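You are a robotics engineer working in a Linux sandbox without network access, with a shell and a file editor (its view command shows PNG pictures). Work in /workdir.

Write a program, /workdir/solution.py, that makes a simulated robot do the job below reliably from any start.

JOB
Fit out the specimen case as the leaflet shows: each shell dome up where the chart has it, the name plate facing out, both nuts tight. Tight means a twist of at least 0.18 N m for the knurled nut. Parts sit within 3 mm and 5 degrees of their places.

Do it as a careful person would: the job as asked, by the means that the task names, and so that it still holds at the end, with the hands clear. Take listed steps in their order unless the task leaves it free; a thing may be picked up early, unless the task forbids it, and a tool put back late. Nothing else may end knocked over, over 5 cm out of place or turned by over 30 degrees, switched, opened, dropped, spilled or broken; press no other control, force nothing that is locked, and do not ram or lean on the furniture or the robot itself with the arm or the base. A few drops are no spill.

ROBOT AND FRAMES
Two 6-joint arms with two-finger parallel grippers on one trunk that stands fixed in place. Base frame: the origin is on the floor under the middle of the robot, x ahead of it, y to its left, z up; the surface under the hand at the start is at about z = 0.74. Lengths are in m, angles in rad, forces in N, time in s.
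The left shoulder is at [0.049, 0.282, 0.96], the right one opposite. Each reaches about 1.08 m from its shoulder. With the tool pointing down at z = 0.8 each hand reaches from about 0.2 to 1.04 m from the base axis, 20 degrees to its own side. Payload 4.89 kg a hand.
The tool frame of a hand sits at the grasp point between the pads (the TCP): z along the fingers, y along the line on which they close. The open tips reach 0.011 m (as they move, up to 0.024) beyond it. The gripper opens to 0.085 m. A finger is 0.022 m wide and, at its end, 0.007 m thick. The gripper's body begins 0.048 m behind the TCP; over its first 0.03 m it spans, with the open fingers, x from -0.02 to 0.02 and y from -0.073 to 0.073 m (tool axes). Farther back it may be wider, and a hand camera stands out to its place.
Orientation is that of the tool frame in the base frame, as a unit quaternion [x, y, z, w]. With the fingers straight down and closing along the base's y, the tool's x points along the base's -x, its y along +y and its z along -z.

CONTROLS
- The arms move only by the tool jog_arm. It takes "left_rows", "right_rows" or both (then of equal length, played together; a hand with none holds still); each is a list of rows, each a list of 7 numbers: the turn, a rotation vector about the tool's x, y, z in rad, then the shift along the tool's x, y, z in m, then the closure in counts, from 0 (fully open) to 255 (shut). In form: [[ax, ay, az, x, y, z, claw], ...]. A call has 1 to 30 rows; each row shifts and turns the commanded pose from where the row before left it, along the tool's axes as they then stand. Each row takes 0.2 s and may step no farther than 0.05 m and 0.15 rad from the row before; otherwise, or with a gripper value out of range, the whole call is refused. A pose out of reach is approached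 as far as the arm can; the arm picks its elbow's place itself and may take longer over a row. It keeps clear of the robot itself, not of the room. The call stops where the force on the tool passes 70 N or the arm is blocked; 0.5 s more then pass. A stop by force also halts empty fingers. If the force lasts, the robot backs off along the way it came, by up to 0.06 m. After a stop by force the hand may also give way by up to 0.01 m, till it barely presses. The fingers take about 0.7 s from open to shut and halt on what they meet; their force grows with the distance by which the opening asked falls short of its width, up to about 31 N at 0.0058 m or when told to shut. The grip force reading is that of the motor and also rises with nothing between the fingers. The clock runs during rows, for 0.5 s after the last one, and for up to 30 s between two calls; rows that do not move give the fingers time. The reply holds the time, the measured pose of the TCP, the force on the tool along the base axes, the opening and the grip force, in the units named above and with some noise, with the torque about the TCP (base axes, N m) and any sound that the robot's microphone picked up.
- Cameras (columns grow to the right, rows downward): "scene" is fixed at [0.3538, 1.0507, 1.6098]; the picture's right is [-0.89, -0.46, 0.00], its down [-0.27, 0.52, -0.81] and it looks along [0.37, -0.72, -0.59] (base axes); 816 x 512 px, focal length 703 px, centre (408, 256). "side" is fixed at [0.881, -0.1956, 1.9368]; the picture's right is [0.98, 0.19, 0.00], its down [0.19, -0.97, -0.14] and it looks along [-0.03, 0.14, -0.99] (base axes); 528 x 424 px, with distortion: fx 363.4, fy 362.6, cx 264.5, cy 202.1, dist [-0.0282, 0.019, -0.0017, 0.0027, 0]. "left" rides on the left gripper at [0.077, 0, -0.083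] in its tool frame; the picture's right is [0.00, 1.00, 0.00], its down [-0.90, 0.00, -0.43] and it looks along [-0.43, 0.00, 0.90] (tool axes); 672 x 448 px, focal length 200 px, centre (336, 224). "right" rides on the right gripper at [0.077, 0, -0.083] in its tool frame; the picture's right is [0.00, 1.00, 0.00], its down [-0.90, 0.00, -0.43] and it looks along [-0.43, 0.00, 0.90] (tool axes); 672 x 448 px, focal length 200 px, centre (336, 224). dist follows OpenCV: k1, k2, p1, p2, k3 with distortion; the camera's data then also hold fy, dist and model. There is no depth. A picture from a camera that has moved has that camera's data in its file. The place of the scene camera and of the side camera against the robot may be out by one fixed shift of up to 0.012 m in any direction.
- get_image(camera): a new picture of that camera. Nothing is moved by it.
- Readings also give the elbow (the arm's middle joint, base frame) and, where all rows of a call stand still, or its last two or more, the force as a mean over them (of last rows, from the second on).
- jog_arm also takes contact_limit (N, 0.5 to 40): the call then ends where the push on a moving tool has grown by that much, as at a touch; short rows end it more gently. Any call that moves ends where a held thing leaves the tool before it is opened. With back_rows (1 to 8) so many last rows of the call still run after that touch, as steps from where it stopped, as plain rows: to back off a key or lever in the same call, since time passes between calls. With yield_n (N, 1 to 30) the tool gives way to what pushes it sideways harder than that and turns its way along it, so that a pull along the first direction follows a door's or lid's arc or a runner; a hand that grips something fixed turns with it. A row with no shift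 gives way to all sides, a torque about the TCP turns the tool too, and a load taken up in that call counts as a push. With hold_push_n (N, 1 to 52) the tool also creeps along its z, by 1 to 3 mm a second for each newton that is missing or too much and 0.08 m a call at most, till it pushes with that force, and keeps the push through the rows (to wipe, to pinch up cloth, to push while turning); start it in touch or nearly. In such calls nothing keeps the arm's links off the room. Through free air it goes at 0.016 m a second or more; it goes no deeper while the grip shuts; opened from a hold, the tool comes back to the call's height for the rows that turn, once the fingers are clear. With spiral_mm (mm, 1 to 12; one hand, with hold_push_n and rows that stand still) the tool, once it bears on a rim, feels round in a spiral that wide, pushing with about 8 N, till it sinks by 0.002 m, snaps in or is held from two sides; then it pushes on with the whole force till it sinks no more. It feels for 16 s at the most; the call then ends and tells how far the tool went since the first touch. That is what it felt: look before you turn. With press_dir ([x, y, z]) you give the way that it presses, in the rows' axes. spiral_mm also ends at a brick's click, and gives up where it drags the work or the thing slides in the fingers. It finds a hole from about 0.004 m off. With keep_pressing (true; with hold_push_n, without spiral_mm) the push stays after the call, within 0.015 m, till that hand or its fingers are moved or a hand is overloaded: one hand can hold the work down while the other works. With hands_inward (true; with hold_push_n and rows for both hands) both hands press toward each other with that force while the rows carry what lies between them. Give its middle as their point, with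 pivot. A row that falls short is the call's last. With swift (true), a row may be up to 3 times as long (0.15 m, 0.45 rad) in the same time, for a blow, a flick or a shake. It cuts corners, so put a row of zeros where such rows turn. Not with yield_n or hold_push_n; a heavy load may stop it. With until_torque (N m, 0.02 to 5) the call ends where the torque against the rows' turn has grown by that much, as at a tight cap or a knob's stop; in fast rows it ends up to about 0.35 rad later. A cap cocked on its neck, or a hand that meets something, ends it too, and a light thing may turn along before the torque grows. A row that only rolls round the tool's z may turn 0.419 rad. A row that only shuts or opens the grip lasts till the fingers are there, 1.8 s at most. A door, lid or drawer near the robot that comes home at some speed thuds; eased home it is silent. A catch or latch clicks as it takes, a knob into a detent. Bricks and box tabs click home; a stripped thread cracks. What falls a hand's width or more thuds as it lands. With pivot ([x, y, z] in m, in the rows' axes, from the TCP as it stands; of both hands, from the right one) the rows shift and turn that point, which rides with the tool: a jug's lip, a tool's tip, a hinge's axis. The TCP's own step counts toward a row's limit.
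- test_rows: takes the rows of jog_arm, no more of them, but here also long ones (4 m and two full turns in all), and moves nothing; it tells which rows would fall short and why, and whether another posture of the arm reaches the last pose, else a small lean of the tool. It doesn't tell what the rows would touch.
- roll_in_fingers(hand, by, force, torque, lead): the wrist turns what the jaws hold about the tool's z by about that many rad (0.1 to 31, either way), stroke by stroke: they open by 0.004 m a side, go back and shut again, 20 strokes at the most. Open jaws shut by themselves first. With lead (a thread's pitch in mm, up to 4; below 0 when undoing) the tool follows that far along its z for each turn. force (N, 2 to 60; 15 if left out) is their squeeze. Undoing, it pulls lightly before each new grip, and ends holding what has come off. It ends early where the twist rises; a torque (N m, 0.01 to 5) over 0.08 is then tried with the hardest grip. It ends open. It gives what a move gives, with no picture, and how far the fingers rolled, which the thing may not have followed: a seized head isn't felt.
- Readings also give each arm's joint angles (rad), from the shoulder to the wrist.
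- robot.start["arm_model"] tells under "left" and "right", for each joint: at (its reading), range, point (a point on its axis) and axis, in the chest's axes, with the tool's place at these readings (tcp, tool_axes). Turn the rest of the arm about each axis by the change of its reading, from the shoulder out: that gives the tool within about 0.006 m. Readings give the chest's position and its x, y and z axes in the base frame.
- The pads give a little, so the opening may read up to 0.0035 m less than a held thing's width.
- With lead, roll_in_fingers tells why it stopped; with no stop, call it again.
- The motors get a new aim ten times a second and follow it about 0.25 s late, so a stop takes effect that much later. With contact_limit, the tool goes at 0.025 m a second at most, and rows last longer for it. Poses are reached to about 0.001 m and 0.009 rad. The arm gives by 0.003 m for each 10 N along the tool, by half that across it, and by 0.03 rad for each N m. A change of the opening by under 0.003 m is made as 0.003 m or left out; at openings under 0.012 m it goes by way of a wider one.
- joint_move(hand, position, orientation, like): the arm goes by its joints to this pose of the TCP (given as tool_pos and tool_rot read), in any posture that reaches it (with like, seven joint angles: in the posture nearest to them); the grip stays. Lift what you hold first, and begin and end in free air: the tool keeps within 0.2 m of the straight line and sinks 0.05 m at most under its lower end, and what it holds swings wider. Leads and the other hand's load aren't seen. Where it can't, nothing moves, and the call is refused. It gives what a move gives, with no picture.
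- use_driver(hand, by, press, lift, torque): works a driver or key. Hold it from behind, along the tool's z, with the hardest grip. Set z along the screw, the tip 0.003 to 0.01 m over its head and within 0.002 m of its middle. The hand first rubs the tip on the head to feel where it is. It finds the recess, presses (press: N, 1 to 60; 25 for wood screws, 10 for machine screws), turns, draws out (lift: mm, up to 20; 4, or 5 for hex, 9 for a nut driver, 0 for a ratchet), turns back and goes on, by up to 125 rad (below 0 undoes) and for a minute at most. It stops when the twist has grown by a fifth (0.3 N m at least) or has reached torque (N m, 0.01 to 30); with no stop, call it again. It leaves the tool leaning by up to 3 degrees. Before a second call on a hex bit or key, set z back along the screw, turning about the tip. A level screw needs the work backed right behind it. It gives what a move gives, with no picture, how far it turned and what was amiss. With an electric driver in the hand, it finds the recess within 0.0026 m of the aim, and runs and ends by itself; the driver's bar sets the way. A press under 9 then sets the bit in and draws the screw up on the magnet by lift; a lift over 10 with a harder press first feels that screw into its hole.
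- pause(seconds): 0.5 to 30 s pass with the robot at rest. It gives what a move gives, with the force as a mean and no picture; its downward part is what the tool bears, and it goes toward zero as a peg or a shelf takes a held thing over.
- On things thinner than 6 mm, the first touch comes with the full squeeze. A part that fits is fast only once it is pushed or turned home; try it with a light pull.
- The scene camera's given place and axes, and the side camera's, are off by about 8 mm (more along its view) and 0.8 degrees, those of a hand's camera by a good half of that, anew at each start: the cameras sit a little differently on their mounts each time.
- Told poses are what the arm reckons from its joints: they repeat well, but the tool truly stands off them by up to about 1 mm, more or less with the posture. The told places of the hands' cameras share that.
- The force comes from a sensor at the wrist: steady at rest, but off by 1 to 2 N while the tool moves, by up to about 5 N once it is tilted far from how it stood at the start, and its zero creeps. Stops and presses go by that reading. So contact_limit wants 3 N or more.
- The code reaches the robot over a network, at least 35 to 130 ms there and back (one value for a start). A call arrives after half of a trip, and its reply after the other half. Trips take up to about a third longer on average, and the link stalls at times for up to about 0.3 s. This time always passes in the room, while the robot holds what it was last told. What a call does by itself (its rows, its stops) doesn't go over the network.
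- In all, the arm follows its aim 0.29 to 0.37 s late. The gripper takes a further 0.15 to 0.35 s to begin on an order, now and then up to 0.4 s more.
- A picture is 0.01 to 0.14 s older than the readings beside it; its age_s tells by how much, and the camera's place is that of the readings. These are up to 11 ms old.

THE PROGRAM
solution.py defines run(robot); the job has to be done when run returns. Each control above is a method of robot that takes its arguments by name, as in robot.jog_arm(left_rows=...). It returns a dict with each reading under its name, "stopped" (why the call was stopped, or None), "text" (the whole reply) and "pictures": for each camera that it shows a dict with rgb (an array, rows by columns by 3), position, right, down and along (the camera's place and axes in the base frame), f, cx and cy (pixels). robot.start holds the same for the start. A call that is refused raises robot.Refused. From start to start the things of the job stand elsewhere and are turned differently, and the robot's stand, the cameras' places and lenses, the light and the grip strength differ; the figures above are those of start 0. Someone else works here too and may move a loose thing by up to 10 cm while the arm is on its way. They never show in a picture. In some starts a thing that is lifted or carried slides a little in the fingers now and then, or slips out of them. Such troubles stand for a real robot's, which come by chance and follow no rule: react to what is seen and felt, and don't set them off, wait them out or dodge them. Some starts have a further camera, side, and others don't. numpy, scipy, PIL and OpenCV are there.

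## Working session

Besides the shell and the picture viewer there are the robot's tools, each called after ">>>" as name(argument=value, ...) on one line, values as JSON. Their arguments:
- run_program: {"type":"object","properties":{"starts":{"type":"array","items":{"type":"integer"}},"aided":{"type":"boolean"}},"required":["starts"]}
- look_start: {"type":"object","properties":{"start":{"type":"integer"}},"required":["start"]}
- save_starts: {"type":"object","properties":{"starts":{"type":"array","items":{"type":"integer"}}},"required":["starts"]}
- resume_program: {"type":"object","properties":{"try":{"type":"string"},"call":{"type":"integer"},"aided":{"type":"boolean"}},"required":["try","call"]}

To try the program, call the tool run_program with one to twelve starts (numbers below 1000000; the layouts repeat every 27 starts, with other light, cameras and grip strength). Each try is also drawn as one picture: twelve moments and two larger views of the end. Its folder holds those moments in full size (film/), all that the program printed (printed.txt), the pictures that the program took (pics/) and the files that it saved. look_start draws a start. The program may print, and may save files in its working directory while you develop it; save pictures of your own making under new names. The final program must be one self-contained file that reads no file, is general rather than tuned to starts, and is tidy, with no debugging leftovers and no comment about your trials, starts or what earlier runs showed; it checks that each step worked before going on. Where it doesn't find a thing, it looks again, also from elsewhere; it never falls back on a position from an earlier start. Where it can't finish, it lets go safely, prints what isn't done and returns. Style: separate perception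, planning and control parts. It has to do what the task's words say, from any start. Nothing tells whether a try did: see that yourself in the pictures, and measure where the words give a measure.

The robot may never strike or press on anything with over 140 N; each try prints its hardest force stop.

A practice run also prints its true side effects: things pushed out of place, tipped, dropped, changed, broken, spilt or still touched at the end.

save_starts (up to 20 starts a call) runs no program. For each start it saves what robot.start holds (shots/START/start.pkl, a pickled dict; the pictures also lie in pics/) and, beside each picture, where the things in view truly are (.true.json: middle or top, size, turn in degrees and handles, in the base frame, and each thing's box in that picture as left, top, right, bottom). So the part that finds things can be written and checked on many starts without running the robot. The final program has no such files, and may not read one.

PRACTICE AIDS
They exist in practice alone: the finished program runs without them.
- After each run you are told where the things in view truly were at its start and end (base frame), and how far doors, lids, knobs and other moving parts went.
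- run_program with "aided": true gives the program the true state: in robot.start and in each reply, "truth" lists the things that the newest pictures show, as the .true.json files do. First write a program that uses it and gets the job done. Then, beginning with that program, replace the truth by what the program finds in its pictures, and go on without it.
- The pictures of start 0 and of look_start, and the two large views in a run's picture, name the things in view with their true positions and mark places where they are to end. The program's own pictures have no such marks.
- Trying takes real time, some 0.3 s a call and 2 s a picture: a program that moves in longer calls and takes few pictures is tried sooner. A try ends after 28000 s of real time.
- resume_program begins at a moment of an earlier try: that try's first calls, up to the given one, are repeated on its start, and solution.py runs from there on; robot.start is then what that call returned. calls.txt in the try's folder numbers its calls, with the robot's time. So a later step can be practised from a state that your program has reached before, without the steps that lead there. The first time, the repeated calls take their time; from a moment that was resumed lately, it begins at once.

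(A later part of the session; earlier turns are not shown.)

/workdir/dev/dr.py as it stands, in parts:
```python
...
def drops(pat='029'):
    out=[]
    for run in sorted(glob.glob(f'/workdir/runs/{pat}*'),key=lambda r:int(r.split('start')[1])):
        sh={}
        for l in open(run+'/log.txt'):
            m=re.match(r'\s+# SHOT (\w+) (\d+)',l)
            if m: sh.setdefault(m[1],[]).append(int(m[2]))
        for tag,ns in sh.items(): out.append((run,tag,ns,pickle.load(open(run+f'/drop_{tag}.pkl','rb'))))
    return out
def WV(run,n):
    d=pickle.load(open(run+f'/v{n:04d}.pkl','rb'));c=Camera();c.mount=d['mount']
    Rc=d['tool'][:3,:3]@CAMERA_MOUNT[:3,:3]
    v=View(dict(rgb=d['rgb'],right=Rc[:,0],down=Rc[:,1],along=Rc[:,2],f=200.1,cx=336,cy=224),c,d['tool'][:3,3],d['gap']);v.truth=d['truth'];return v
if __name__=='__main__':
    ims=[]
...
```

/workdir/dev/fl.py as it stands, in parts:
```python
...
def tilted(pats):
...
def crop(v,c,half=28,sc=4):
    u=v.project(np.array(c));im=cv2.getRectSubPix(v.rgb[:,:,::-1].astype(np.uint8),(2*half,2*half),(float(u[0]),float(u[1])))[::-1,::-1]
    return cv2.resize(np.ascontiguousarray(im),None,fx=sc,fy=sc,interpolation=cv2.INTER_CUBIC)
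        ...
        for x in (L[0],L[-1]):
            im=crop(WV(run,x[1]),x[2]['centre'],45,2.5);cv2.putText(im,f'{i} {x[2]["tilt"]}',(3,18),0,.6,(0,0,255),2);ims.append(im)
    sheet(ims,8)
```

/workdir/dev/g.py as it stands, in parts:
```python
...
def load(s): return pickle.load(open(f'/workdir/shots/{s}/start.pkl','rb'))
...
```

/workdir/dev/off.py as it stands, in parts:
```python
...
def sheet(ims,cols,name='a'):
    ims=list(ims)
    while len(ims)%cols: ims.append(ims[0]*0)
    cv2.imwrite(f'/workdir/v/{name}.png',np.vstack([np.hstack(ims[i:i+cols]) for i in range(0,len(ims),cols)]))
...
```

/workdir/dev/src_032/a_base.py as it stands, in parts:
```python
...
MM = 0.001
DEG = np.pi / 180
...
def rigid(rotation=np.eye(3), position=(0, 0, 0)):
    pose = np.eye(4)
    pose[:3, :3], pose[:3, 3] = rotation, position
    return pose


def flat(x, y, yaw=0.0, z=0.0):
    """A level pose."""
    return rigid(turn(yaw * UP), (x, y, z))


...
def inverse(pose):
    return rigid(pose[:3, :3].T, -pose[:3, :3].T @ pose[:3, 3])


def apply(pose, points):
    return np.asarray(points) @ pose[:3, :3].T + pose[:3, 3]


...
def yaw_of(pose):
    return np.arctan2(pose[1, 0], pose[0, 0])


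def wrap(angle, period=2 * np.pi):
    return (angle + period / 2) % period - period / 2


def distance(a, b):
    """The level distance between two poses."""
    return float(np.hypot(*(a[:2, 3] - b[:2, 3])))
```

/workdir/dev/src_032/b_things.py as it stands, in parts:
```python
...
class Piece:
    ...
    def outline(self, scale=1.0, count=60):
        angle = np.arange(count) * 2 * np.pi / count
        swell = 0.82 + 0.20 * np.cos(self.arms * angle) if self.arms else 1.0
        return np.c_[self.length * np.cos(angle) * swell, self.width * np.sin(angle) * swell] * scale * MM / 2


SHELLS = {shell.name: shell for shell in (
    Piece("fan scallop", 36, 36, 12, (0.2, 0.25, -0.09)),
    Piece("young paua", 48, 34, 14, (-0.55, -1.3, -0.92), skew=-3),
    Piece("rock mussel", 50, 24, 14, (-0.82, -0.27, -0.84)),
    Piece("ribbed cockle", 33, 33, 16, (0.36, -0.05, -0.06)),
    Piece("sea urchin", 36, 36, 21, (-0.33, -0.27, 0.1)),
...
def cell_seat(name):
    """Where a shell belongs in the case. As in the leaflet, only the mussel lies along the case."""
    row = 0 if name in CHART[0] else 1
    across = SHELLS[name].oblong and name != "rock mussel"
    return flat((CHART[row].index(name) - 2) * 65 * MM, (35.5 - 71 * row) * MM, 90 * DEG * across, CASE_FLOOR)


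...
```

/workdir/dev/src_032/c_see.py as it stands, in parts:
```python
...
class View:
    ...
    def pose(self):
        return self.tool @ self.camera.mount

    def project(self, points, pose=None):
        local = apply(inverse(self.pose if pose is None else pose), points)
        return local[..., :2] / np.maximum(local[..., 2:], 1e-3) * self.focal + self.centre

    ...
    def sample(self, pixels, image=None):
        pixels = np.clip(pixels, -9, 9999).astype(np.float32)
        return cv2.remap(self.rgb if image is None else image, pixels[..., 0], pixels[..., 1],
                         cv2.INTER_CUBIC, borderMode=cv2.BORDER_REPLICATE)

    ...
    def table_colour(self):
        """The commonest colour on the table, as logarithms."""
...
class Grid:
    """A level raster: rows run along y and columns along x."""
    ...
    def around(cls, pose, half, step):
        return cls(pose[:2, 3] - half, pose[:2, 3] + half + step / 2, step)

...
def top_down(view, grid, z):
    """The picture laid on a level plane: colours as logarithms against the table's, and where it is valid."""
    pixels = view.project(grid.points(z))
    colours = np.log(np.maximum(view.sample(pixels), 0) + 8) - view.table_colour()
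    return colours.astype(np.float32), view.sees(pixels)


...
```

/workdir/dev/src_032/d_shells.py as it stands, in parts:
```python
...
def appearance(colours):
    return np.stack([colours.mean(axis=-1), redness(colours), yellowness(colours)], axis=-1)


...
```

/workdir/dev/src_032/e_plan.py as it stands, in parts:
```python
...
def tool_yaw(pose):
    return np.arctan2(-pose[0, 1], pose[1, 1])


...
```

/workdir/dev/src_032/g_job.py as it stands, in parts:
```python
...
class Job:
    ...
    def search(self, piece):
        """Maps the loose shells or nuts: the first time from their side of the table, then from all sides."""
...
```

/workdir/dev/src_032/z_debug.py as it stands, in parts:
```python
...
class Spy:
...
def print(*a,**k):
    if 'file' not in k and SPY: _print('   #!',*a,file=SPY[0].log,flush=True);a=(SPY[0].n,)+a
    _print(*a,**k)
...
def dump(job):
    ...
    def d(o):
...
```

View /workdir/start0/pics/000_scene.png

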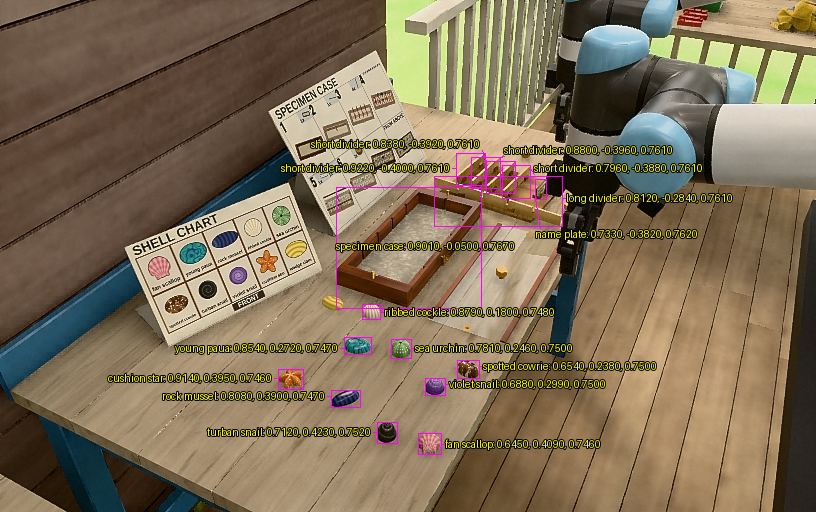

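```bash
cd /workdir/dev; grep -n "DONE" ../runs/032_start111/log.txt | sed -n 9,14p; awk '/DONE placing the wedge clam/{f=1} f&&n++<42' ../runs/032_start111/log.txt | cut -c1-230
```

```text
241:   # DONE short divider 4
273:   # DONE placing the wedge clam
297:   # DONE placing the cushion star
321:   # DONE placing the violet snail
345:   # DONE placing the turban snail
387:   # DONE placing the spotted cowrie
   # DONE placing the wedge clam
195 jog_arm left 14 {} t 397.7 [0.8968, 0.3214, 0.8225] [0.0, 1.0, 0.001, -0.001] F [0.5, -0.8, -0.3] M [0.12, 0.06, 0.0] gap 0.0848 0.1 None | left joints allow a turn about the tool's z of: [2.967, -2.967]
196 get_image left
   # sight cushion star 0.02 (821.4 320.2 740.0 yaw 49.00) 0.88 in case (-322.4 123.4 0.0 yaw 136.59) TRUE (-323.1 124.1 0.0 yaw 136.59) tilt 0
197 jog_arm left 4 {} t 399.7 [0.8211, 0.319, 0.7912] [0.045, 0.999, -0.001, -0.002] F [0.5, 0.3, -1.0] M [-0.04, 0.07, 0.01] gap 0.0509 0.1 None | left joints allow a turn about the tool's z of: [2.793, -3.142]
198 jog_arm left 14 {'contact_limit': 3} t 403.3 [0.8216, 0.3191, 0.7613] [0.044, 0.999, 0.0, -0.002] F [-0.3, 0.4, 0.3] M [-0.08, -0.03, 0.01] gap 0.0509 0.1 stopped in row 14 (left hand): the force on the tool changed by as much
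   # down width 39.48 opening 51.48 room 6.00 high 1.04 yaw -5.00
199 jog_arm left 1 {} t 404.2 [0.8217, 0.3191, 0.7632] [0.044, 0.999, -0.001, -0.002] F [0.3, 0.6, -0.7] M [-0.08, 0.06, -0.01] gap 0.0509 0.1 None | left joints allow a turn about the tool's z of: [2.793, -3.142]
200 jog_arm left 1 {} t 406.4 [0.8218, 0.3191, 0.7632] [0.044, 0.999, -0.001, -0.002] F [0.1, 0.7, -0.8] M [-0.1, 0.03, 0.0] gap 0.0397 40.3 None | left joints allow a turn about the tool's z of: [2.793, -3.142]
   # gap 39.70
201 jog_arm left 28 {} t 412.8 [0.8318, -0.0624, 0.8259] [0.394, 0.919, -0.001, 0.0] F [0.0, 0.3, -0.9] M [-0.05, 0.01, 0.01] gap 0.0397 40.4 None | left joints allow a turn about the tool's z of: [2.618, -3.316]
202 jog_arm left 8 {} t 415.2 [0.6787, -0.0734, 0.8275] [0.394, 0.919, 0.0, -0.003] F [-0.2, -0.2, -0.7] M [0.03, -0.01, 0.0] gap 0.0397 40.5 None | left joints allow a turn about the tool's z of: [2.618, -3.316]
203 get_image left
   # refit case 0 (711.5 -7.4 740.5 yaw -87.52) 0.88 196 moved 0.34
204 jog_arm left 2 {} t 416.5 [0.679, -0.0745, 0.8269] [0.394, 0.919, 0.0, -0.004] F [0.5, -0.1, -1.1] M [0.03, 0.07, 0.01] gap 0.0397 40.5 None | left joints allow a turn about the tool's z of: [2.618, -3.316]
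205 jog_arm left 5 {'contact_limit': 8} t 418.3 [0.679, -0.0747, 0.8058] [0.394, 0.919, -0.001, -0.003] F [0.7, 0.3, -0.6] M [-0.02, 0.1, 0.02] gap 0.0397 40.3 None | left joints allow a turn about the tool's z of: [2.618, -3.316]
206 jog_arm left 16 {'contact_limit': 3} t 422.2 [0.6787, -0.0749, 0.7713] [0.394, 0.919, -0.001, -0.003] F [0.2, 0.0, 0.1] M [-0.02, 0.0, 0.0] gap 0.0397 40.4 stopped in row 16 (left hand): the force on the tool changed by as muc
   # put 4.12 39.70
207 jog_arm left 1 {} t 424.2 [0.6786, -0.0749, 0.7713] [0.394, 0.919, 0.002, 0.0] F [0.4, -0.1, -0.3] M [0.02, 0.03, -0.01] gap 0.0445 0.0 None | left joints allow a turn about the tool's z of: [2.618, -3.316]
208 jog_arm left 4 {} t 425.8 [0.6785, -0.0749, 0.8062] [0.394, 0.919, 0.002, 0.0] F [0.8, 0.2, -0.6] M [-0.03, 0.13, 0.0] gap 0.0445 0.0 None | left joints allow a turn about the tool's z of: [2.618, -3.316]
209 jog_arm left 8 {} t 428.2 [0.7565, -0.0735, 0.8211] [0.0, 1.0, 0.003, 0.0] F [0.1, 0.4, -1.3] M [-0.06, 0.03, 0.01] gap 0.0845 0.1 None | left joints allow a turn about the tool's z of: [3.491, -2.443]
210 get_image left
   # refit case 0 (711.6 -7.8 739.6 yaw -87.52) 0.87 309 moved 0.41
   # sight cushion star 0.02 (680.2 -74.0 748.0 yaw 6.00) 1.02 in case (64.8 -34.3 8.0 yaw 93.52) TRUE (63.8 -33.4 8.0 yaw 95.52) tilt 0
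   # DONE placing the cushion star
211 jog_arm left 13 {} t 432.1 [0.7709, 0.3329, 0.8224] [0.001, 1.0, 0.001, 0.0] F [1.1, 0.1, -1.2] M [0.0, 0.13, 0.0] gap 0.0845 0.1 None | left joints allow a turn about the tool's z of: [2.967, -2.967]
212 get_image left
   # sight violet snail 0.02 (692.5 326.5 740.0 yaw 0.00) 1.24 in case (-334.8 -4.6 0.0 yaw 87.52) TRUE (-334.3 -5.1 0.0 yaw 147.52) tilt 0
213 jog_arm left 4 {} t 433.9 [0.692, 0.3271, 0.7926] [0.0, 1.0, 0.001, 0.0] F [-0.5, 0.5, -1.3] M [-0.08, -0.06, 0.01] gap 0.0429 0.0 None | left joints allow a turn about the tool's z of: [2.967, -2.967]
214 jog_arm left 14 {'contact_limit': 3} t 437.4 [0.692, 0.327, 0.7622] [0.0, 1.0, 0.001, 0.0] F [0.6, 0.0, 0.5] M [-0.01, 0.09, -0.01] gap 0.0429 0.4 stopped in row 14 (left hand): the force on the tool changed by as much as was 
   # down width 31.00 opening 43.00 room 6.00 high 0.37 yaw -0.00
215 jog_arm left 1 {} t 438.4 [0.6923, 0.3271, 0.7634] [0.0, 1.0, 0.001, 0.0] F [0.4, 0.4, -0.6] M [-0.06, 0.05, 0.0] gap 0.0424 0.0 None | left joints allow a turn about the tool's z of: [2.967, -2.967]
216 jog_arm left 1 {} t 440.4 [0.6924, 0.3268, 0.7638] [0.0, 1.0, 0.001, 0.0] F [0.3, 0.4, -0.4] M [-0.05, 0.03, 0.0] gap 0.0317 41.2 None | left joints allow a turn about the tool's z of: [2.967, -2.967]
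   # gap 31.70
217 jog_arm left 28 {} t 446.8 [0.8001, -0.0029, 0.8275] [0.394, 0.919, -0.001, 0.0] F [0.1, -0.2, -0.3] M [0.03, 0.01, -0.02] gap 0.0317 40.9 None | left joints allow a turn about the tool's z of: [2.618, -3.491]
218 jog_arm left 7 {} t 448.9 [0.6763, -0.0081, 0.8274] [0.394, 0.919, -0.001, 0.0] F [0.7, 1.0, -1.2] M [-0.13, 0.07, 0.0] gap 0.0317 40.5 None | left joints allow a turn about the tool's z of: [2.618, -3.316]
219 get_image left
   # refit case 0 (711.9 -7.3 739.7 yaw -87.60) 0.85 234 moved 0.57
220 jog_arm left 2 {} t 450.3 [0.6761, -0.0085, 0.8273] [0.394, 0.919, -0.001, 0.0] F [0.6, 0.8, -1.3] M [-0.1, 0.07, -0.01] gap 0.0317 40.4 None | left joints allow a turn about the tool's z of: [2.618, -3.316]
221 jog_arm left 5 {'contact_limit': 8} t 452.0 [0.676, -0.0074, 0.8057] [0.394, 0.919, -0.001, 0.0] F [-0.1, 0.0, -0.9] M [0.0, -0.02, -0.02] gap 0.0317 39.8 None | left joints allow a turn about the tool's z of: [2.618, -3.316]
222 jog_arm left 16 {'contact_limit': 3} t 456.0 [0.676, -0.0077, 0.7718] [0.394, 0.919, -0.001, 0.0] F [1.0, 0.1, 0.3] M [0.01, 0.12, 0.0] gap 0.0317 40.8 stopped in row 16 (left hand): the force on the tool changed by as much as
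   # put 4.13 31.70
```

```bash
cd /workdir/dev; cat > dec.py <<'E'
# decomposition of shell placing errors in the tool frame
from off import *
import re
rs=re.compile(r'# sight (\w+ \w+) (\S+) \((\S+) (\S+) (\S+) yaw (\S+)\) (\S+) in case \((\S+) (\S+) (\S+) yaw (\S+)\)(?: TRUE \((\S+) (\S+) (\S+) yaw (\S+)\) tilt (\S+))?')
rj=re.compile(r'^(\d+) jog_arm (left|right) (\d+) (\{.*?\}) t (\S+) \[(.*?)\] \[(.*?)\].* gap (\S+) (\S+) ')
D={}
for run in sorted(glob.glob(f'/workdir/runs/{sys.argv[1]}*')):
    S=H=G=P=None
    for l in open(run+'/log.txt'):
        m=rj.match(l)
        if m: H=rigid(Rotation.from_quat(eval(m[7])).as_matrix(),eval(m[6]));side=m[2];continue
        if '# gap' in l: G=(S,H,float(l.split()[-1]));P=None
        if '# put' in l and G: P=(H,float(l.split()[-2]),float(l.split()[-1]))
        m=rs.search(l)
        if m and m[1] in SHELLS:
            e=flat(float(m[3])*MM,float(m[4])*MM,float(m[6])*DEG);C=e@inverse(flat(float(m[8])*MM,float(m[9])*MM,float(m[11])*DEG))
            t=C@flat(float(m[12])*MM,float(m[13])*MM,float(m[15])*DEG) if m[12] else e*np.nan
            S=(m[1],e,t,C)
            if G and P and G[0][0]==m[1] and distance(e,C@cell_seat(m[1]))<.012 and distance(G[0][1],e)>.1:
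                f=lambda H,p:(H[:3,:3].T@np.r_[p[:2,3]-H[:2,3],0])[:2]/MM
                y=lambda H,p:wrap(yaw_of(p)-tool_yaw(H),np.pi)/DEG
                D.setdefault(m[1],[]).append(np.r_[f(G[1],G[0][1]),f(G[1],G[0][2]),f(P[0],t),f(P[0],e),-f(P[0],C@cell_seat(m[1])),y(G[1],G[0][1]),y(G[1],G[0][2]),y(P[0],t),y(P[0],e),-y(P[0],C@cell_seat(m[1])),G[2],P[2]-G[2],P[1]])
            G=P=None
np.set_printoptions(precision=1,suppress=True,linewidth=200)
import warnings;warnings.simplefilter('ignore')
print('cols: seen@pick xy, true@pick xy, true@put xy, seen@put xy, hand-seat xy | yaw: seen@pick true@pick true@put seen@put hand-seat | gap dgap short')
for n,L in D.items():
    L=np.array(L);print(n,len(L));print('  mean',np.nanmean(L,0));print('  std ',np.nanstd(L,0),' slide x',np.nanstd(L[:,4]-L[:,2]).round(2))
    if len(sys.argv)>2 and sys.argv[2] in n: print(L)
E
python3 dec.py 032 star
```

```text
cols: seen@pick xy, true@pick xy, true@put xy, seen@put xy, hand-seat xy | yaw: seen@pick true@pick true@put seen@put hand-seat | gap dgap short
wedge clam 14
  mean [ 0.1 -0.2  nan  nan  nan  nan -0.4 -0.3 -0.6  0.1  0.1  nan  nan  1.1  0.  28.3 -0.2  4.3]
  std  [0.6 0.4 nan nan nan nan 0.9 0.4 0.9 0.3 0.2 nan nan 3.3 0.3 0.2 0.3 0.7]  slide x nan
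cushion star 12
  mean [ -0.    0.4  -0.   -0.   -0.   -0.4  -0.3  -0.1  -0.2  -0.5  45.1  -9.3   5.9  20.3 -13.7  39.7  -0.    4.2]
  std  [ 0.5  1.6  1.2  1.8  1.2  1.9  0.6  1.4  0.6  1.5 21.4 67.2 67.8 40.1 38.7  0.2  0.1  0.5]  slide x 0.46
[[ -0.6  -2.   -0.6  -0.8  -0.1   0.3  -0.2  -0.9  -0.1   0.3  17.9 -89.1 -89.2  18.8 -41.1  39.7   0.    4.3]
 [  1.2   1.9   3.2   1.6   2.9  -0.7   0.5  -0.2  -1.7  -0.7  54.1  18.1  17.5  51.5  41.   39.9   0.    4.6]
 [  0.2  -1.2  -0.5  -1.9  -1.2  -2.6   0.4  -1.1  -0.7   0.3  18.1 -53.9 -54.2  17.8 -40.9  39.6   0.    3.7]
 [  0.5   1.1  -0.1   1.8  -0.2   3.   -0.4   1.7  -0.3  -0.7  54.   54.   54.4  52.4  41.1  39.7   0.    4.1]
 [ -0.1   2.   -1.    0.1  -0.9  -0.6  -1.1   0.9  -0.3  -2.7  54.1  87.1  89.2 -19.8 -40.9  39.6   0.    4. ]
 [  0.1   2.1   0.4   0.5   0.8  -0.4   0.5   1.6  -0.2  -3.   54.  -90.   89.8 -19.2 -40.8  39.6   0.    3.9]
 [ -0.6  -0.7  -1.1   1.3  -1.9  -0.1  -1.2  -2.    0.1   0.6  17.9  89.9  89.5  89.5  41.3  39.7   0.    4. ]
 [ -0.4  -1.9  -1.9  -3.5  -1.4  -3.2  -0.3  -1.6   0.5   2.4  89.9 -56.1 -55.2  89.8  41.   40.1   0.    4.1]
 [ -0.4  -1.6  -0.2  -2.5  -0.3  -2.7  -1.   -2.    0.7   1.4  18.2  54.2  54.6  17.6 -41.   39.6   0.    3.8]
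 [ -0.1   1.3  -0.4  -0.9   0.3   0.2   0.1   1.4  -0.3  -0.9  54.3 -89.7 -89.7 -17.7 -41.3  39.6  -0.4   5.5]
 [ -0.2   1.9   0.9   2.4   0.9   2.8  -0.2   1.3   0.2  -2.2  54.1 -53.9 -54.2 -19.2 -41.   39.7   0.    4.1]
 [  0.2   1.6   0.9   1.6   1.   -0.4  -0.4   0.3  -0.6  -1.   54.   18.   18.3 -17.7 -41.4  40.    0.    4.2]]
violet snail 12
  mean [-0.1  0.2 -0.1 -0.3  0.3 -0.  -0.2 -0.4 -0.1 -0.2 -1.9 16.1 16.4 15.5 13.7 30.8 -0.   4.2]
  std  [ 0.4  0.6  0.9  0.7  0.9  0.3  1.1  0.6  0.7  1.1  5.7 54.4 53.7 44.6 38.8  1.1  0.2  0.5]  slide x 0.5
turban snail 12
  mean [-0.1  0.1 -0.6 -0.1 -0.6  0.1 -0.5  0.2 -0.3 -0.  -0.1 -6.  -5.9 23.6 20.5 30.6 -0.1  4.5]
  std  [ 0.6  0.5  0.8  0.9  0.7  0.4  0.9  0.6  0.9  0.7  0.2 40.5 40.6 40.8 35.6  0.4  0.3  1.1]  slide x 0.73
spotted cowrie 13
  mean [-0.1  0.   0.1 -0.1  0.2 -0.2  0.  -0.6  0.3 -0.1 -0.1  0.2  1.2  0.7  0.1 25.9 -0.   4.2]
  std  [0.4 0.5 0.7 1.1 0.8 0.9 0.7 0.7 0.7 0.9 0.2 2.  2.5 3.  0.3 2.1 0.1 0.8]  slide x 0.63
sea urchin 12
  mean [ 0.2 -0.3  0.2 -0.3  0.2 -0.1 -0.2  0.2 -0.3  0.2  5.7  6.7  6.8 31.8 27.4 34.8 -0.1  4.3]
  std  [ 0.7  0.3  0.7  0.9  1.   0.5  1.3  0.4  0.9  0.5 19.  56.5 56.3 35.3 30.6  0.2  0.4  0.9]  slide x 0.51
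ribbed cockle 12
  mean [ -0.    0.1  -0.1   0.1   0.1  -0.1  -0.3   0.    0.    0.1  -7.  -19.8 -19.    7.4   6.8  32.2  -0.2   4.6]
  std  [ 0.7  0.5  0.7  0.4  0.6  0.5  0.4  0.2  0.7  0.6 15.7 47.5 47.4 47.  40.4  0.7  0.4  1.4]  slide x 0.4
rock mussel 12
  mean [-0.  -0.3 -0.2 -0.4 -0.2  0.1 -0.2 -0.  -0.1  0.5  0.1  0.2  0.3  0.7 -0.1 23.6 -0.2  4.4]
  std  [0.4 0.4 0.8 0.5 0.8 0.4 0.5 0.4 0.5 0.6 0.2 1.3 1.3 1.4 0.3 0.1 0.4 0.8]  slide x 0.57
young paua 23
  mean [ -0.    0.1   0.2  -0.1   1.8   0.7   1.7   0.3  -0.1  -0.3   0.    1.4  -8.8 -12.3  -3.   33.6   0.    0. ]
  std  [ 0.6  0.4  1.2  0.7  4.8  2.   4.2  1.9  0.7  0.9  0.2  7.1 22.2 27.4  0.3  0.4  0.2  0. ]  slide x 4.05
fan scallop 13
  mean [ 0.1  0.1 -0.2  0.4  0.1 -0.3 -0.3 -0.7 -0.2 -0.4  4.  18.  17.8 33.1 28.4 36.1 -0.1  4.2]
  std  [ 0.6  0.5  0.8  0.8  0.6  0.7  1.1  0.9  0.6  0.6 13.5 47.  47.3 34.4 29.6  1.   0.3  0.8]  slide x 0.59
```

```bash
cd /workdir/dev; cat > fl2.py <<'E'
from fl import *
G=tilted(['028','032']);pickle.dump(G,open('tilted.pkl','wb'))
ims=[];seen={}
for i,(run,L) in enumerate(G):
    t=L[0][2];k=(t['name'],round(t['tilt']/25))
    seen[k]=seen.get(k,0)+1
    if seen[k]>1 or len(L)<2: continue
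    for x in (L[0],L[-1]):
        im=crop(WV(run,x[1]),x[2]['centre'],42,2.2);cv2.putText(im,f'{i} {x[2]["tilt"]}',(3,18),0,.6,(0,0,255),2);ims.append(im)
sheet(ims,10);print(len(ims))
E
python3 fl2.py
```

```text
68
```

View /workdir/v/a.png

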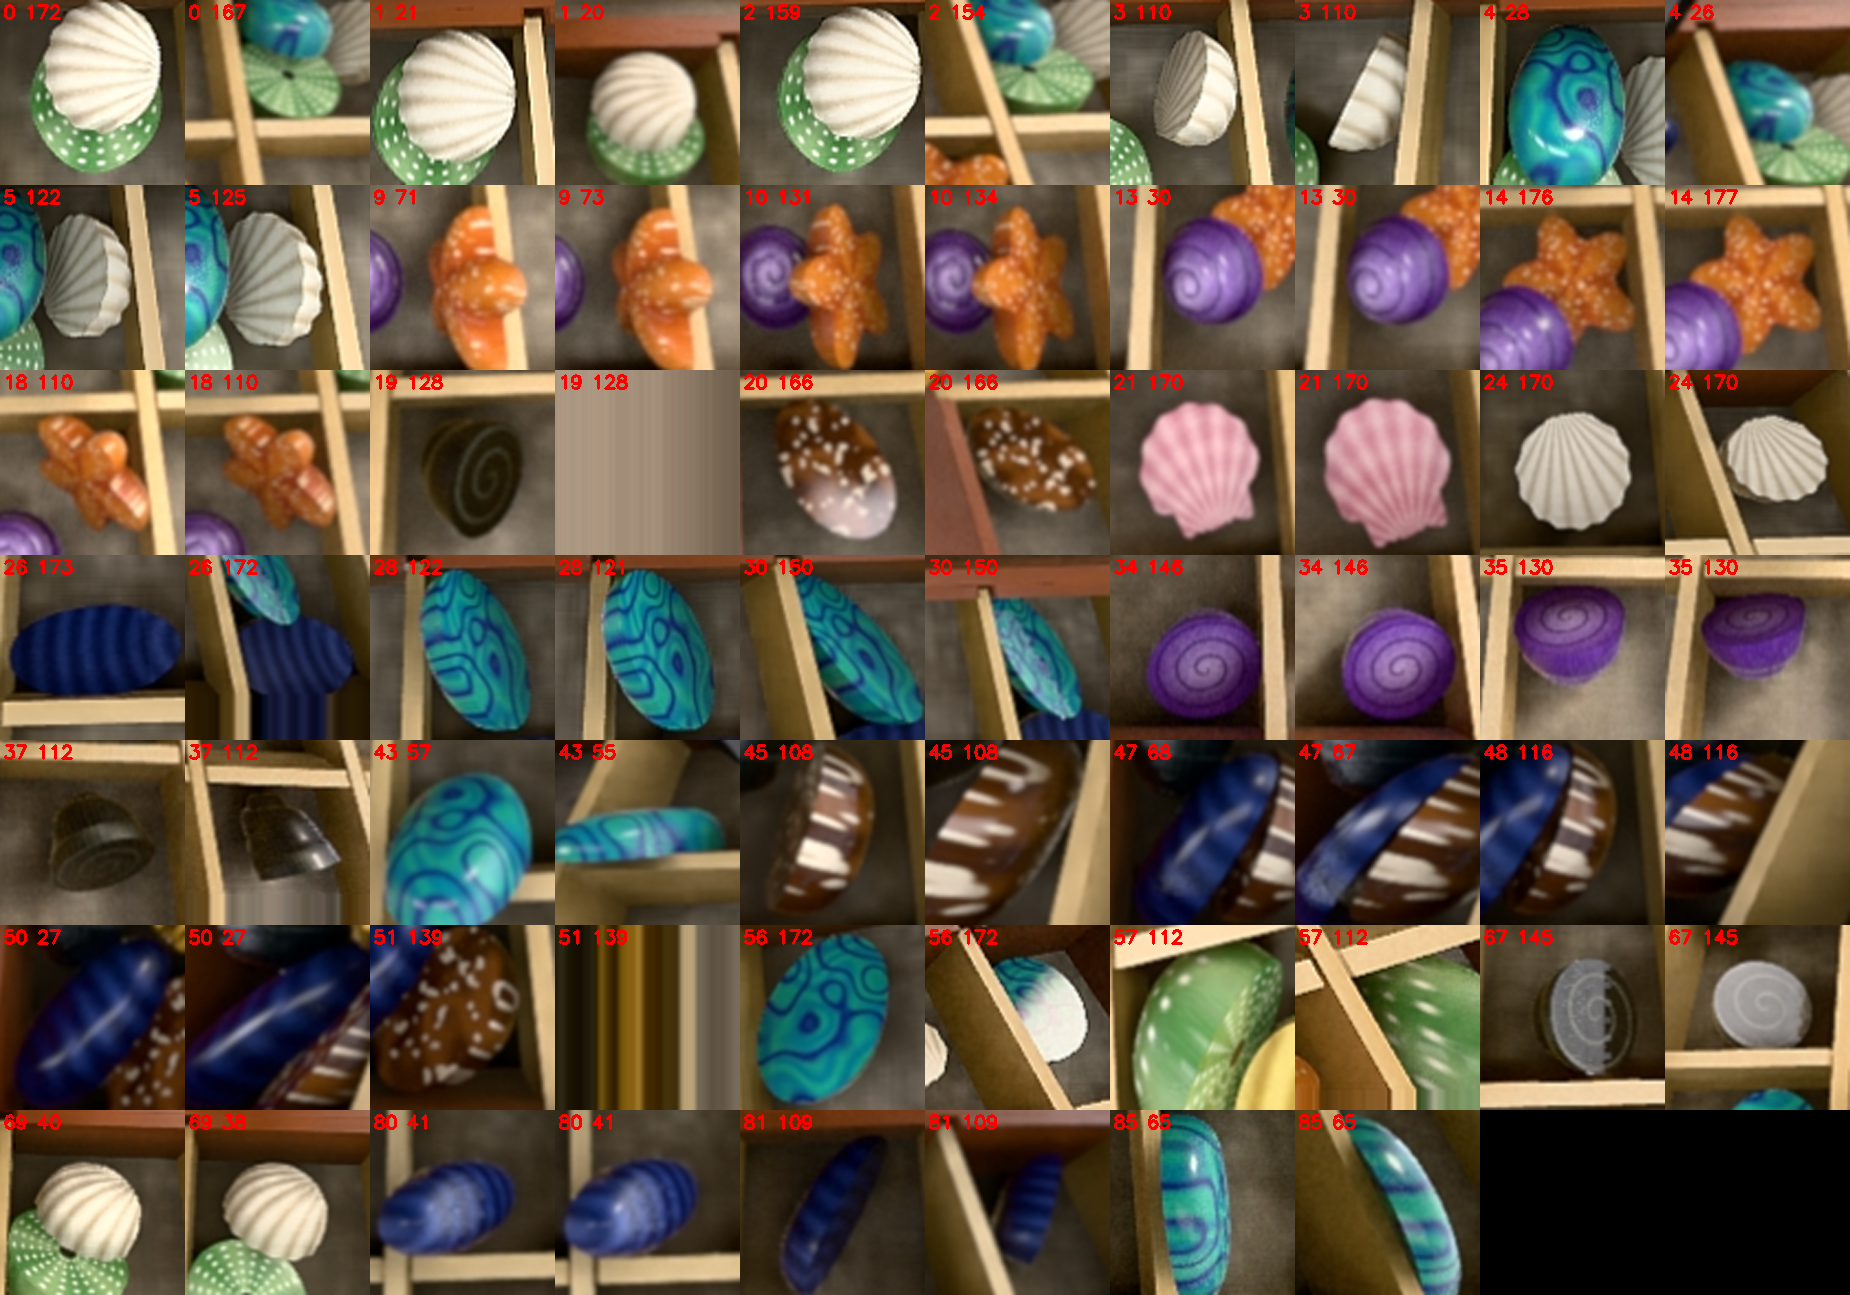

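```bash
cd /workdir/dev; python3 - <<'E'
import glob,re
for run in sorted(glob.glob('/workdir/runs/032*')):
    L=open(run+'/log.txt').read().split('\n');cur=None;out=[]
    for i,l in enumerate(L):
        if '# sight' in l: cur=l.split()[3]
        if cur=='paua' and '# down' in l and float(l.split()[5])<40:
            nxt=L[i+1:i+12];g=[x for x in nxt[:4] if '# gap' in x]
            if g:
                gs=[re.search(r'gap (\S+) (\S+)',x) for x in nxt if 'jog_arm' in x]
                out.append('op%s h%s:'%(l.split()[5][:2],l.split()[9])+' '.join('%.1f'%(float(m[1])*1e3) for m in gs[1:7] if float(m[2])>10)+' F%s'%gs[1][2])
    if out: print(run[-3:],' | '.join(out[:7]))
E
python3 dec.py 032 clam | sed -n 2,19p | cut -c1-140; python3 dec.py 032 cowrie | grep -A16 cowrie | tail -13
```

```text
117 op39 h0.25:33.6 33.6 33.6 33.6 33.6 F43.3
118 op38 h0.06:34.9 34.9 34.9 34.9 34.9 F37.8
119 op33 h0.19:31.6 31.6 31.6 31.6 31.6 F39.4 | op34 h0.12:31.9 31.9 31.9 31.9 31.9 F39.7 | op39 h0.57:33.5 33.5 33.5 33.5 33.5 F39.5 | op33 h0.52:31.9 31.9 31.9 31.9 31.9 F39.7 | op34 h0.67:32.9 32.9 32.9 32.9 32.9 F39.7 | op37 h0.49:33.5 33.5 33.5 33.5 33.5 F40.7 | op35 h0.46:32.5 32.5 32.5 32.5 32.5 F39.8
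120 op39 h-0.02:38.0 38.0 38.0 38.0 F37.2
wedge clam 14
  mean [ 0.1 -0.2  nan  nan  nan  nan -0.4 -0.3 -0.6  0.1  0.1  nan  nan  1.1  0.  28.3 -0.2  4.3]
  std  [0.6 0.4 nan nan nan nan 0.9 0.4 0.9 0.3 0.2 nan nan 3.3 0.3 0.2 0.3 0.7]  slide x nan
[[ 0.3 -0.2  nan  nan  nan  nan -0.3 -0.3 -2.  -0.  -0.1  nan  nan  1.4  0.2 28.4  0.   4.1]
 [-0.6 -0.3  nan  nan  nan  nan -1.4 -0.2  0.6  1.1 -0.1  nan  nan  0.5  0.1 28.4 -1.2  6.5]
 [-0.8 -0.4  nan  nan  nan  nan -1.5 -0.2  0.1  0.3  0.5  nan  nan  1.6 -0.7 28.1  0.   4. ]
 [-0.   0.4  nan  nan  nan  nan -1.2 -0.5  0.3 -0.1  0.1  nan  nan  1.5  0.1 28.5  0.   3.9]
 [ 0.5 -0.7  nan  nan  nan  nan -0.1 -0.7 -1.6  0.5 -0.1  nan  nan  0.1  0.2 28.3 -0.2  4.3]
 [-0.3 -0.6  nan  nan  nan  nan -1.9  0.3 -0.   0.1  0.   nan  nan -2.1  0.2 28.4 -0.5  4. ]
 [-0.9 -0.1  nan  nan  nan  nan -0.5 -0.1  1.1 -0.1 -0.4  nan  nan  1.4  0.4 28.4  0.   3.7]
 [ 0.5 -0.6  nan  nan  nan  nan -0.9 -0.2 -0.8 -0.1  0.1  nan  nan  5.6  0.2 28.3  0.   4.1]
 [ 0.4 -0.5  nan  nan  nan  nan  0.7 -0.5 -0.7  0.2  0.   nan  nan -7.4  0.2 28.3  0.   4.1]
 [ 0.2 -0.5  nan  nan  nan  nan -0.5  0.7 -1.2 -0.1 -0.1  nan  nan  5.5  0.3 28.3 -0.4  4. ]
 [ 0.5  0.2  nan  nan  nan  nan  0.4 -1.  -0.8  0.1 -0.1  nan  nan  0.7 -0.2 28.1  0.   3.9]
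 [-0.3 -0.1  nan  nan  nan  nan -1.  -0.5 -0.8  0.1  0.2  nan  nan  0.4 -0.3 28.   0.   5. ]
 [ 1.2  0.3  nan  nan  nan  nan  0.8 -0.5 -1.6 -0.1  0.2  nan  nan  0.1 -0.2 27.9  0.   3.9]
 [ 0.5  0.5  nan  nan  nan  nan  1.1 -0.9 -0.3 -0.2  0.2  nan  nan  6.6 -0.4 28.5  0.   3.9]]
cushion star 12
 [-0.4  0.2  0.2  0.2  1.4 -0.1  0.4 -1.3  1.3  0.4 -0.2  1.8  3.3  2.3  0.2 26.4 -0.4  6.8]
 [ 0.  -0.1  0.5  1.   0.2 -0.1  0.4 -0.6  0.1 -1.2 -0.3  0.7  1.7  2.7  0.3 26.5  0.   4.2]
 [-0.1 -0.7 -0.4 -0.8 -0.2  0.7 -0.5  0.3  0.6  1.  -0.1  2.9  3.4  4.4  0.2 26.4  0.   4. ]
 [ 0.2  0.6  1.3  0.9  1.4 -0.3  1.1 -1.  -0.1 -1.4 -0.  -0.   0.2  4.2  0.1 26.4  0.   4.3]
 [-0.   0.4 -0.1  0.2  0.3 -0.8 -0.1 -1.4  0.  -0.2  0.   2.   2.6  5.6 -0.3 26.4  0.   4. ]
 [-1.1 -0.1 -1.2  1.  -0.7 -0.  -1.5  1.1  1.7  0.2 -0.2 -4.2 -3.4 -2.4  0.4 26.8  0.   3.9]
 [-0.3  0.  -1.1 -0.9 -1.4  0.1 -1.1 -0.7 -0.  -0.3 -0.1  0.9  0.7 -0.3  0.2 26.4  0.   4. ]
 [-0.3  1.1 -0.2  1.5  0.  -0.9 -0.6 -0.1  1.  -1.4 -0.2  0.8  1.8  1.8  0.  26.4  0.   4.2]
 [ 0.1  0.3 -0.3 -0.2  0.6  0.4  0.2 -0.5 -0.6 -0.6  0.1  0.1  1.  -1.  -0.4 26.5  0.   3.5]
 [ 0.3 -0.1  0.6  0.2  0.5 -0.   0.  -0.9 -0.1 -0.6  0.2  0.2  0.3 -2.7 -0.2 26.5  0.   3.9]
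 [-0.1 -1.   0.5 -2.2  0.8  0.3 -0.1 -1.1 -0.8  1.8 -0.2 -4.2 -3.8 -2.8  0.6 26.7  0.   3.9]
 [-0.3 -0.2  0.5 -2.2 -0.9 -3.   1.1 -1.6  1.2  0.8  0.   0.   6.1 -3.9 -0.1 18.5  0.   4. ]]
sea urchin 12
```

```bash
cd /workdir/dev; cat > sv.py <<'E'
# sights of one shell with the fitted outline: sv.py run name
from dr import *
rs=re.compile(r'# sight (\w+ \w+) (\S+) \((\S+) (\S+) (\S+) yaw (\S+)\) (\S+) in case \((\S+) (\S+) (\S+) yaw (\S+)\)(?: TRUE \((\S+) (\S+) (\S+) yaw (\S+)\) tilt (\S+))?')
def sights(pat,name):
    for run in sorted(glob.glob(f'/workdir/runs/{pat}*')):
        for l in open(run+'/log.txt'):
            if 'get_image' in l: n=int(l.split()[0])
            m=rs.search(l)
            if m and name in m[1] and m[1] in SHELLS: yield run,n,m
if __name__=='__main__':
    ims=[]
    for run,n,m in sights(*sys.argv[1:3]):
        v=WV(run,n);p=flat(float(m[3])*MM,float(m[4])*MM,float(m[6])*DEG,float(m[5])*MM);S=SHELLS[m[1]]
        g=np.dstack(list(np.meshgrid(np.arange(-32,32,.35),np.arange(-24,24,.35)))+[np.full((138,183),.3*S.height)])*MM
        im=np.ascontiguousarray(v.sample(v.project(apply(p,g)))[:,:,::-1].clip(0,255).astype(np.uint8))
        for u in S.outline(.95): cv2.circle(im,(int(round((u[0]/MM+32)/.35)),int(round((u[1]/MM+24)/.35))),0,(255,0,0),-1)
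        cv2.putText(im,f'{run[-3:]} {float(m[11]):.0f} z{float(m[10]):.0f}',(2,12),0,.45,(0,0,255),1);ims.append(im)
    sheet(ims[:48],8)
E
python3 sv.py 032 clam
```

```text
(no output)
```

View /workdir/v/a.png

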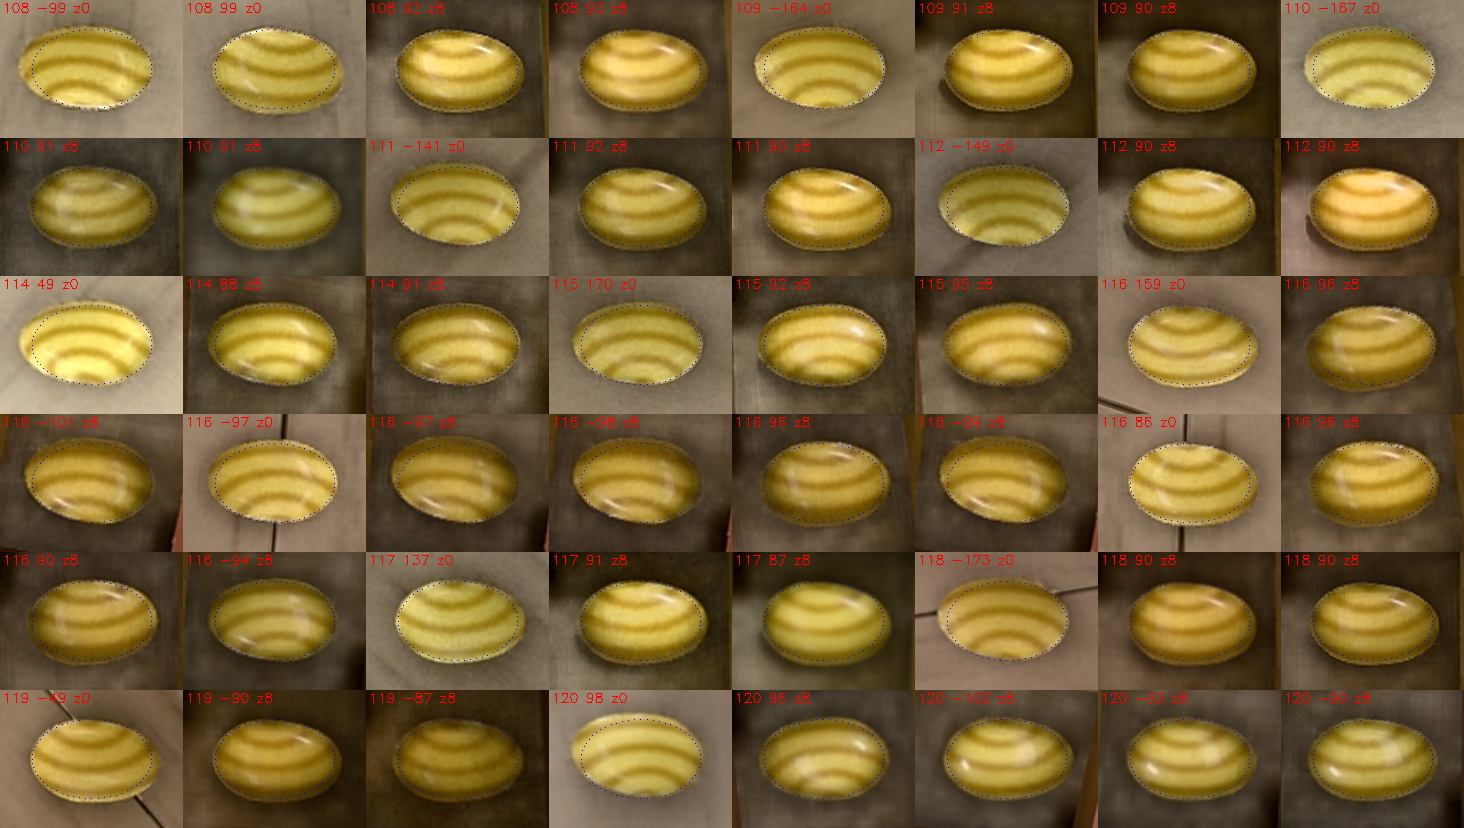

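```bash
cd /workdir/dev; nproc; cat > sdata.py <<'E'
# collects top-down crops of upright shells with truth
from sv import *
from multiprocessing import Pool
def one(a):
    run,n,name,p,incase=a
    v=WV(run,n);S=SHELLS[name];T=[t for t in v.truth or [] if t['name']==name]
    if T and (T[0]['tilt']>1 or np.hypot(*(p[:2,3]-T[0]['centre'][:2]))>.008) or not T and 'clam' not in name: return None
    g=Grid.around(p,S.length*MM/2+9*MM,.4*MM);c,ok=top_down(v,g,p[2,3]+.3*S.height*MM)
    return dict(run=run,n=n,name=name,p=p,incase=incase,low=g.low,c=c,ok=ok,eye=v.pose[:3,3],table=v.table_colour(),true=np.r_[T[0]['centre'][:2],T[0]['yaw']*DEG] if T else np.full(3,np.nan))
if __name__=='__main__':
    A=[];cnt={}
    for pat in ('032','027'):
      for run,n,m in sights(pat,''):
        k=(run,m[1]);cnt[k]=cnt.get(k,0)+1
        if float(m[7])>.5 and cnt[k]<=6: A.append((run,n,m[1],flat(float(m[3])*MM,float(m[4])*MM,float(m[6])*DEG,float(m[5])*MM),float(m[10])>6))
    with Pool(8) as P: D=[d for d in P.map(one,A) if d]
    pickle.dump(D,open('sdata.pkl','wb'));print(len(A),len(D))
E
OMP_NUM_THREADS=1 python3 sdata.py
```

```text
2
744 740
```

```bash
cd /workdir/dev; cat > se.py <<'E'
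from off import *
from multiprocessing import Pool
D=pickle.load(open('sdata.pkl','rb'))
def field(d,wl,wc,sat,blur=.7):
    a=cv2.GaussianBlur((appearance(d['c'])*(wl,wc,wc)).astype(np.float32),(0,0),blur)
    s=cv2.Sobel(a,-1,1,0)+1j*cv2.Sobel(a,-1,0,1);q=-(s**2).sum(2);q=q/(abs(q)+sat)*d['ok']
    return cv2.GaussianBlur(np.dstack([q.real,q.imag]).astype(np.float32),(0,0),.8)
def search(d,F,scales):
    S=SHELLS[d['name']];o=S.outline(1,72);t=np.roll(o,-1,0)-np.roll(o,1,0);o=o[:,0]+1j*o[:,1];t=t[:,0]+1j*t[:,1];t/=abs(t)
    c=complex(*d['p'][:2,3]);y=yaw_of(d['p']);turnable=S.oblong or S.arms
    for st,ys in ((.6*MM,2*DEG),(.2*MM,.7*DEG)):
        X,Y,A,K=[g.ravel() for g in np.meshgrid(np.arange(-4,5)*st,np.arange(-4,5)*st,np.arange(-4,5)*ys if turnable else [0],scales)]
        r=np.exp(1j*(y+A))[:,None];P=((c+X+1j*Y)[:,None]+r*o*K[:,None]-complex(*d['low']))/(.4*MM)
        f=cv2.remap(F,P.real.astype(np.float32),P.imag.astype(np.float32),cv2.INTER_LINEAR)
        m=((f[...,0]-1j*f[...,1])*(r*t)**2).real.mean(1);b=m.argmax();c+=X[b]+1j*Y[b];y+=A[b]
    return np.array([c.real,c.imag,y,K[b],m[b]])
def report(tag,R,names=SHELLS):
    out=tag.ljust(22)
    for name in names:
      for inc in (0,1):
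        i=[k for k,d in enumerate(D) if d['name']==name and d['incase']==inc];e=np.array([R[k][:3]-D[k]['true'] for k in i])
        if np.isnan(e).all(): out+=' -';continue
        r=np.hypot(e[:,0],e[:,1])/MM;out+=('|' if not inc else ' ')+'%.2f'%np.sqrt(np.nanmean(r**2))
        if SHELLS[name].oblong: out+='/%.1f'%np.sqrt(np.nanmean((wrap(e[:,2],np.pi)/DEG)**2))
    print(out,flush=True)
def job(v): return [search(d,field(d,*v[:3]),v[3]) for d in D]
if __name__=='__main__':
    print(' '*22,[n.split()[1] for n in SHELLS])
    report('logged',[np.r_[d['p'][:2,3],yaw_of(d['p'])] for d in D])
    sc=(.92,.95,.98,1.01)
    V=[(1.73,.75,.25,sc),(1.73,.75,2,sc),(1,2,.25,sc),(1,2,2,sc),(.4,2,.25,sc),(.4,2,1,sc),(0,2,.25,sc),(1,1,8,sc)]
    with Pool(2) as P:
        for v,R in zip(V,P.imap(job,V)): report(str(v[:3]),R);pickle.dump(R,open('/tmp/R%s_%s_%s.pkl'%v[:3],'wb'))
    for name in SHELLS: print(name,np.mean([r[3] for r,d in zip(R,D) if d['name']==name]).round(3),end=' ')
E
OMP_NUM_THREADS=1 python3 se.py 2>&1 | grep -v Warn
```

```text
                       ['scallop', 'paua', 'mussel', 'cockle', 'urchin', 'cowrie', 'snail', 'snail', 'star', 'clam']
logged                |0.99 1.59|1.20/4.6 0.80/1.7|0.72/1.2 0.76/1.3|0.93 0.80|1.41 0.97|0.88/4.2 1.18/7.2|1.27 1.91|1.72 0.95|1.66 1.83 - -
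(1.73, 0.75, 0.25)    |0.92 1.67|1.05/4.1 0.78/2.0|0.76/1.0 0.72/1.0|0.87 0.77|1.59 0.73|0.89/3.6 1.25/7.4|1.18 1.47|1.92 1.06|1.60 1.86 - -
(1.73, 0.75, 2)       |0.99 1.72|1.10/3.9 0.76/1.6|0.73/0.8 0.69/1.0|0.85 0.76|1.64 0.76|0.89/3.1 1.20/7.4|1.25 1.49|2.15 0.90|1.63 1.82 - -
(1, 2, 0.25)          |0.91 1.62|1.03/3.2 0.78/1.2|0.68/0.7 0.76/1.0|0.87 0.78|1.32 0.69|0.94/3.3 1.10/6.3|1.08 1.41|1.60 0.82|1.56 1.83 - -
(1, 2, 2)             |0.92 1.54|1.03/3.2 0.79/0.9|0.68/0.6 0.75/1.1|0.85 0.77|1.44 0.74|0.85/2.7 0.96/5.5|1.22 1.43|1.87 0.87|1.60 1.82 - -
(0.4, 2, 0.25)        |0.90 1.61|1.02/3.1 0.79/1.3|0.72/0.8 0.87/1.0|0.88 0.80|1.23 0.73|0.86/3.1 1.13/7.2|1.18 1.38|1.32 0.83|1.66 1.84 - -
(0.4, 2, 1)           |0.88 1.56|1.04/3.1 0.81/1.1|0.70/0.9 0.87/1.1|0.86 0.77|1.33 0.75|0.84/2.7 0.94/5.5|1.29 1.37|1.47 0.85|1.76 1.83 - -
(0, 2, 0.25)          |0.92 1.60|1.03/3.1 0.78/1.3|0.71/0.8 0.88/1.1|0.88 0.82|1.23 0.73|0.86/3.1 1.11/7.1|1.23 1.35|1.33 0.82|1.81 1.85 - -
(1, 1, 8)             |0.97 1.61|1.09/3.2 0.71/1.1|0.72/0.7 0.73/1.1|0.84 0.78|1.65 0.83|0.84/3.4 0.96/5.4|1.29 1.52|2.01 1.00|1.65 1.81 - -
fan scallop 0.956 young paua 0.949 rock mussel 0.937 ribbed cockle 0.978 sea urchin 0.973 spotted cowrie 0.929 turban snail 0.922 violet snail 0.934 cushion star 0.993 wedge clam 0.989 
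```

```bash
cd /workdir/dev; cat > se2.py <<'E'
from se import *
R=pickle.load(open('/tmp/R1_2_2.pkl','rb'));W_=[]
for r,d in zip(R,D):
    e=(r[:3]-d['true']);S=SHELLS[d['name']]
    if np.isnan(e[0]) or S.arms: continue
    y=wrap(e[2],np.pi)/DEG*S.oblong;W_.append((max(np.hypot(*e[:2])/MM/2,abs(y)/3.5),d,r,e,y))
W_.sort(key=lambda w:-w[0]);ims=[]
for w,d,r,e,y in W_[:40]:
    im=(np.exp(d['c']+d['table'])-8).clip(0,255).astype(np.uint8)[:,:,::-1];im=cv2.resize(im,None,fx=1.3,fy=1.3);S=SHELLS[d['name']]
    for q,col in ((r,(255,0,0)),(np.r_[d['true'],1],(0,0,255))):
        for u in apply(flat(q[0],q[1],q[2]),np.c_[S.outline(q[3],40),np.zeros(40)]): cv2.circle(im,tuple(np.round(((u[:2]-d['low'])/.4/MM+.5)*1.3-.5).astype(int)),0,col,-1)
    c=np.zeros((225,225,3),np.uint8);c[:im.shape[0],:im.shape[1]]=im[:225,:225]
    cv2.putText(c,'%s %d e%.1f y%.0f o%.0f'%(d['run'].split('start')[1],d['n'],np.hypot(*e[:2])/MM,y,np.hypot(*(d['eye'][:2]-r[:2]))/MM),(2,12),0,.45,(0,255,255),1);ims.append(c)
sheet(ims,8);print([round(w[0],1) for w in W_[:60:4]],len(W_))
E
python3 se2.py
```

```text
[np.float64(11.4), np.float64(3.1), np.float64(2.3), np.float64(1.6), np.float64(1.5), np.float64(1.2), np.float64(1.1), np.float64(1.1), np.float64(1.0), np.float64(1.0), np.float64(0.9), np.float64(0.9), np.float64(0.8), np.float64(0.8), np.float64(0.8)] 597
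```

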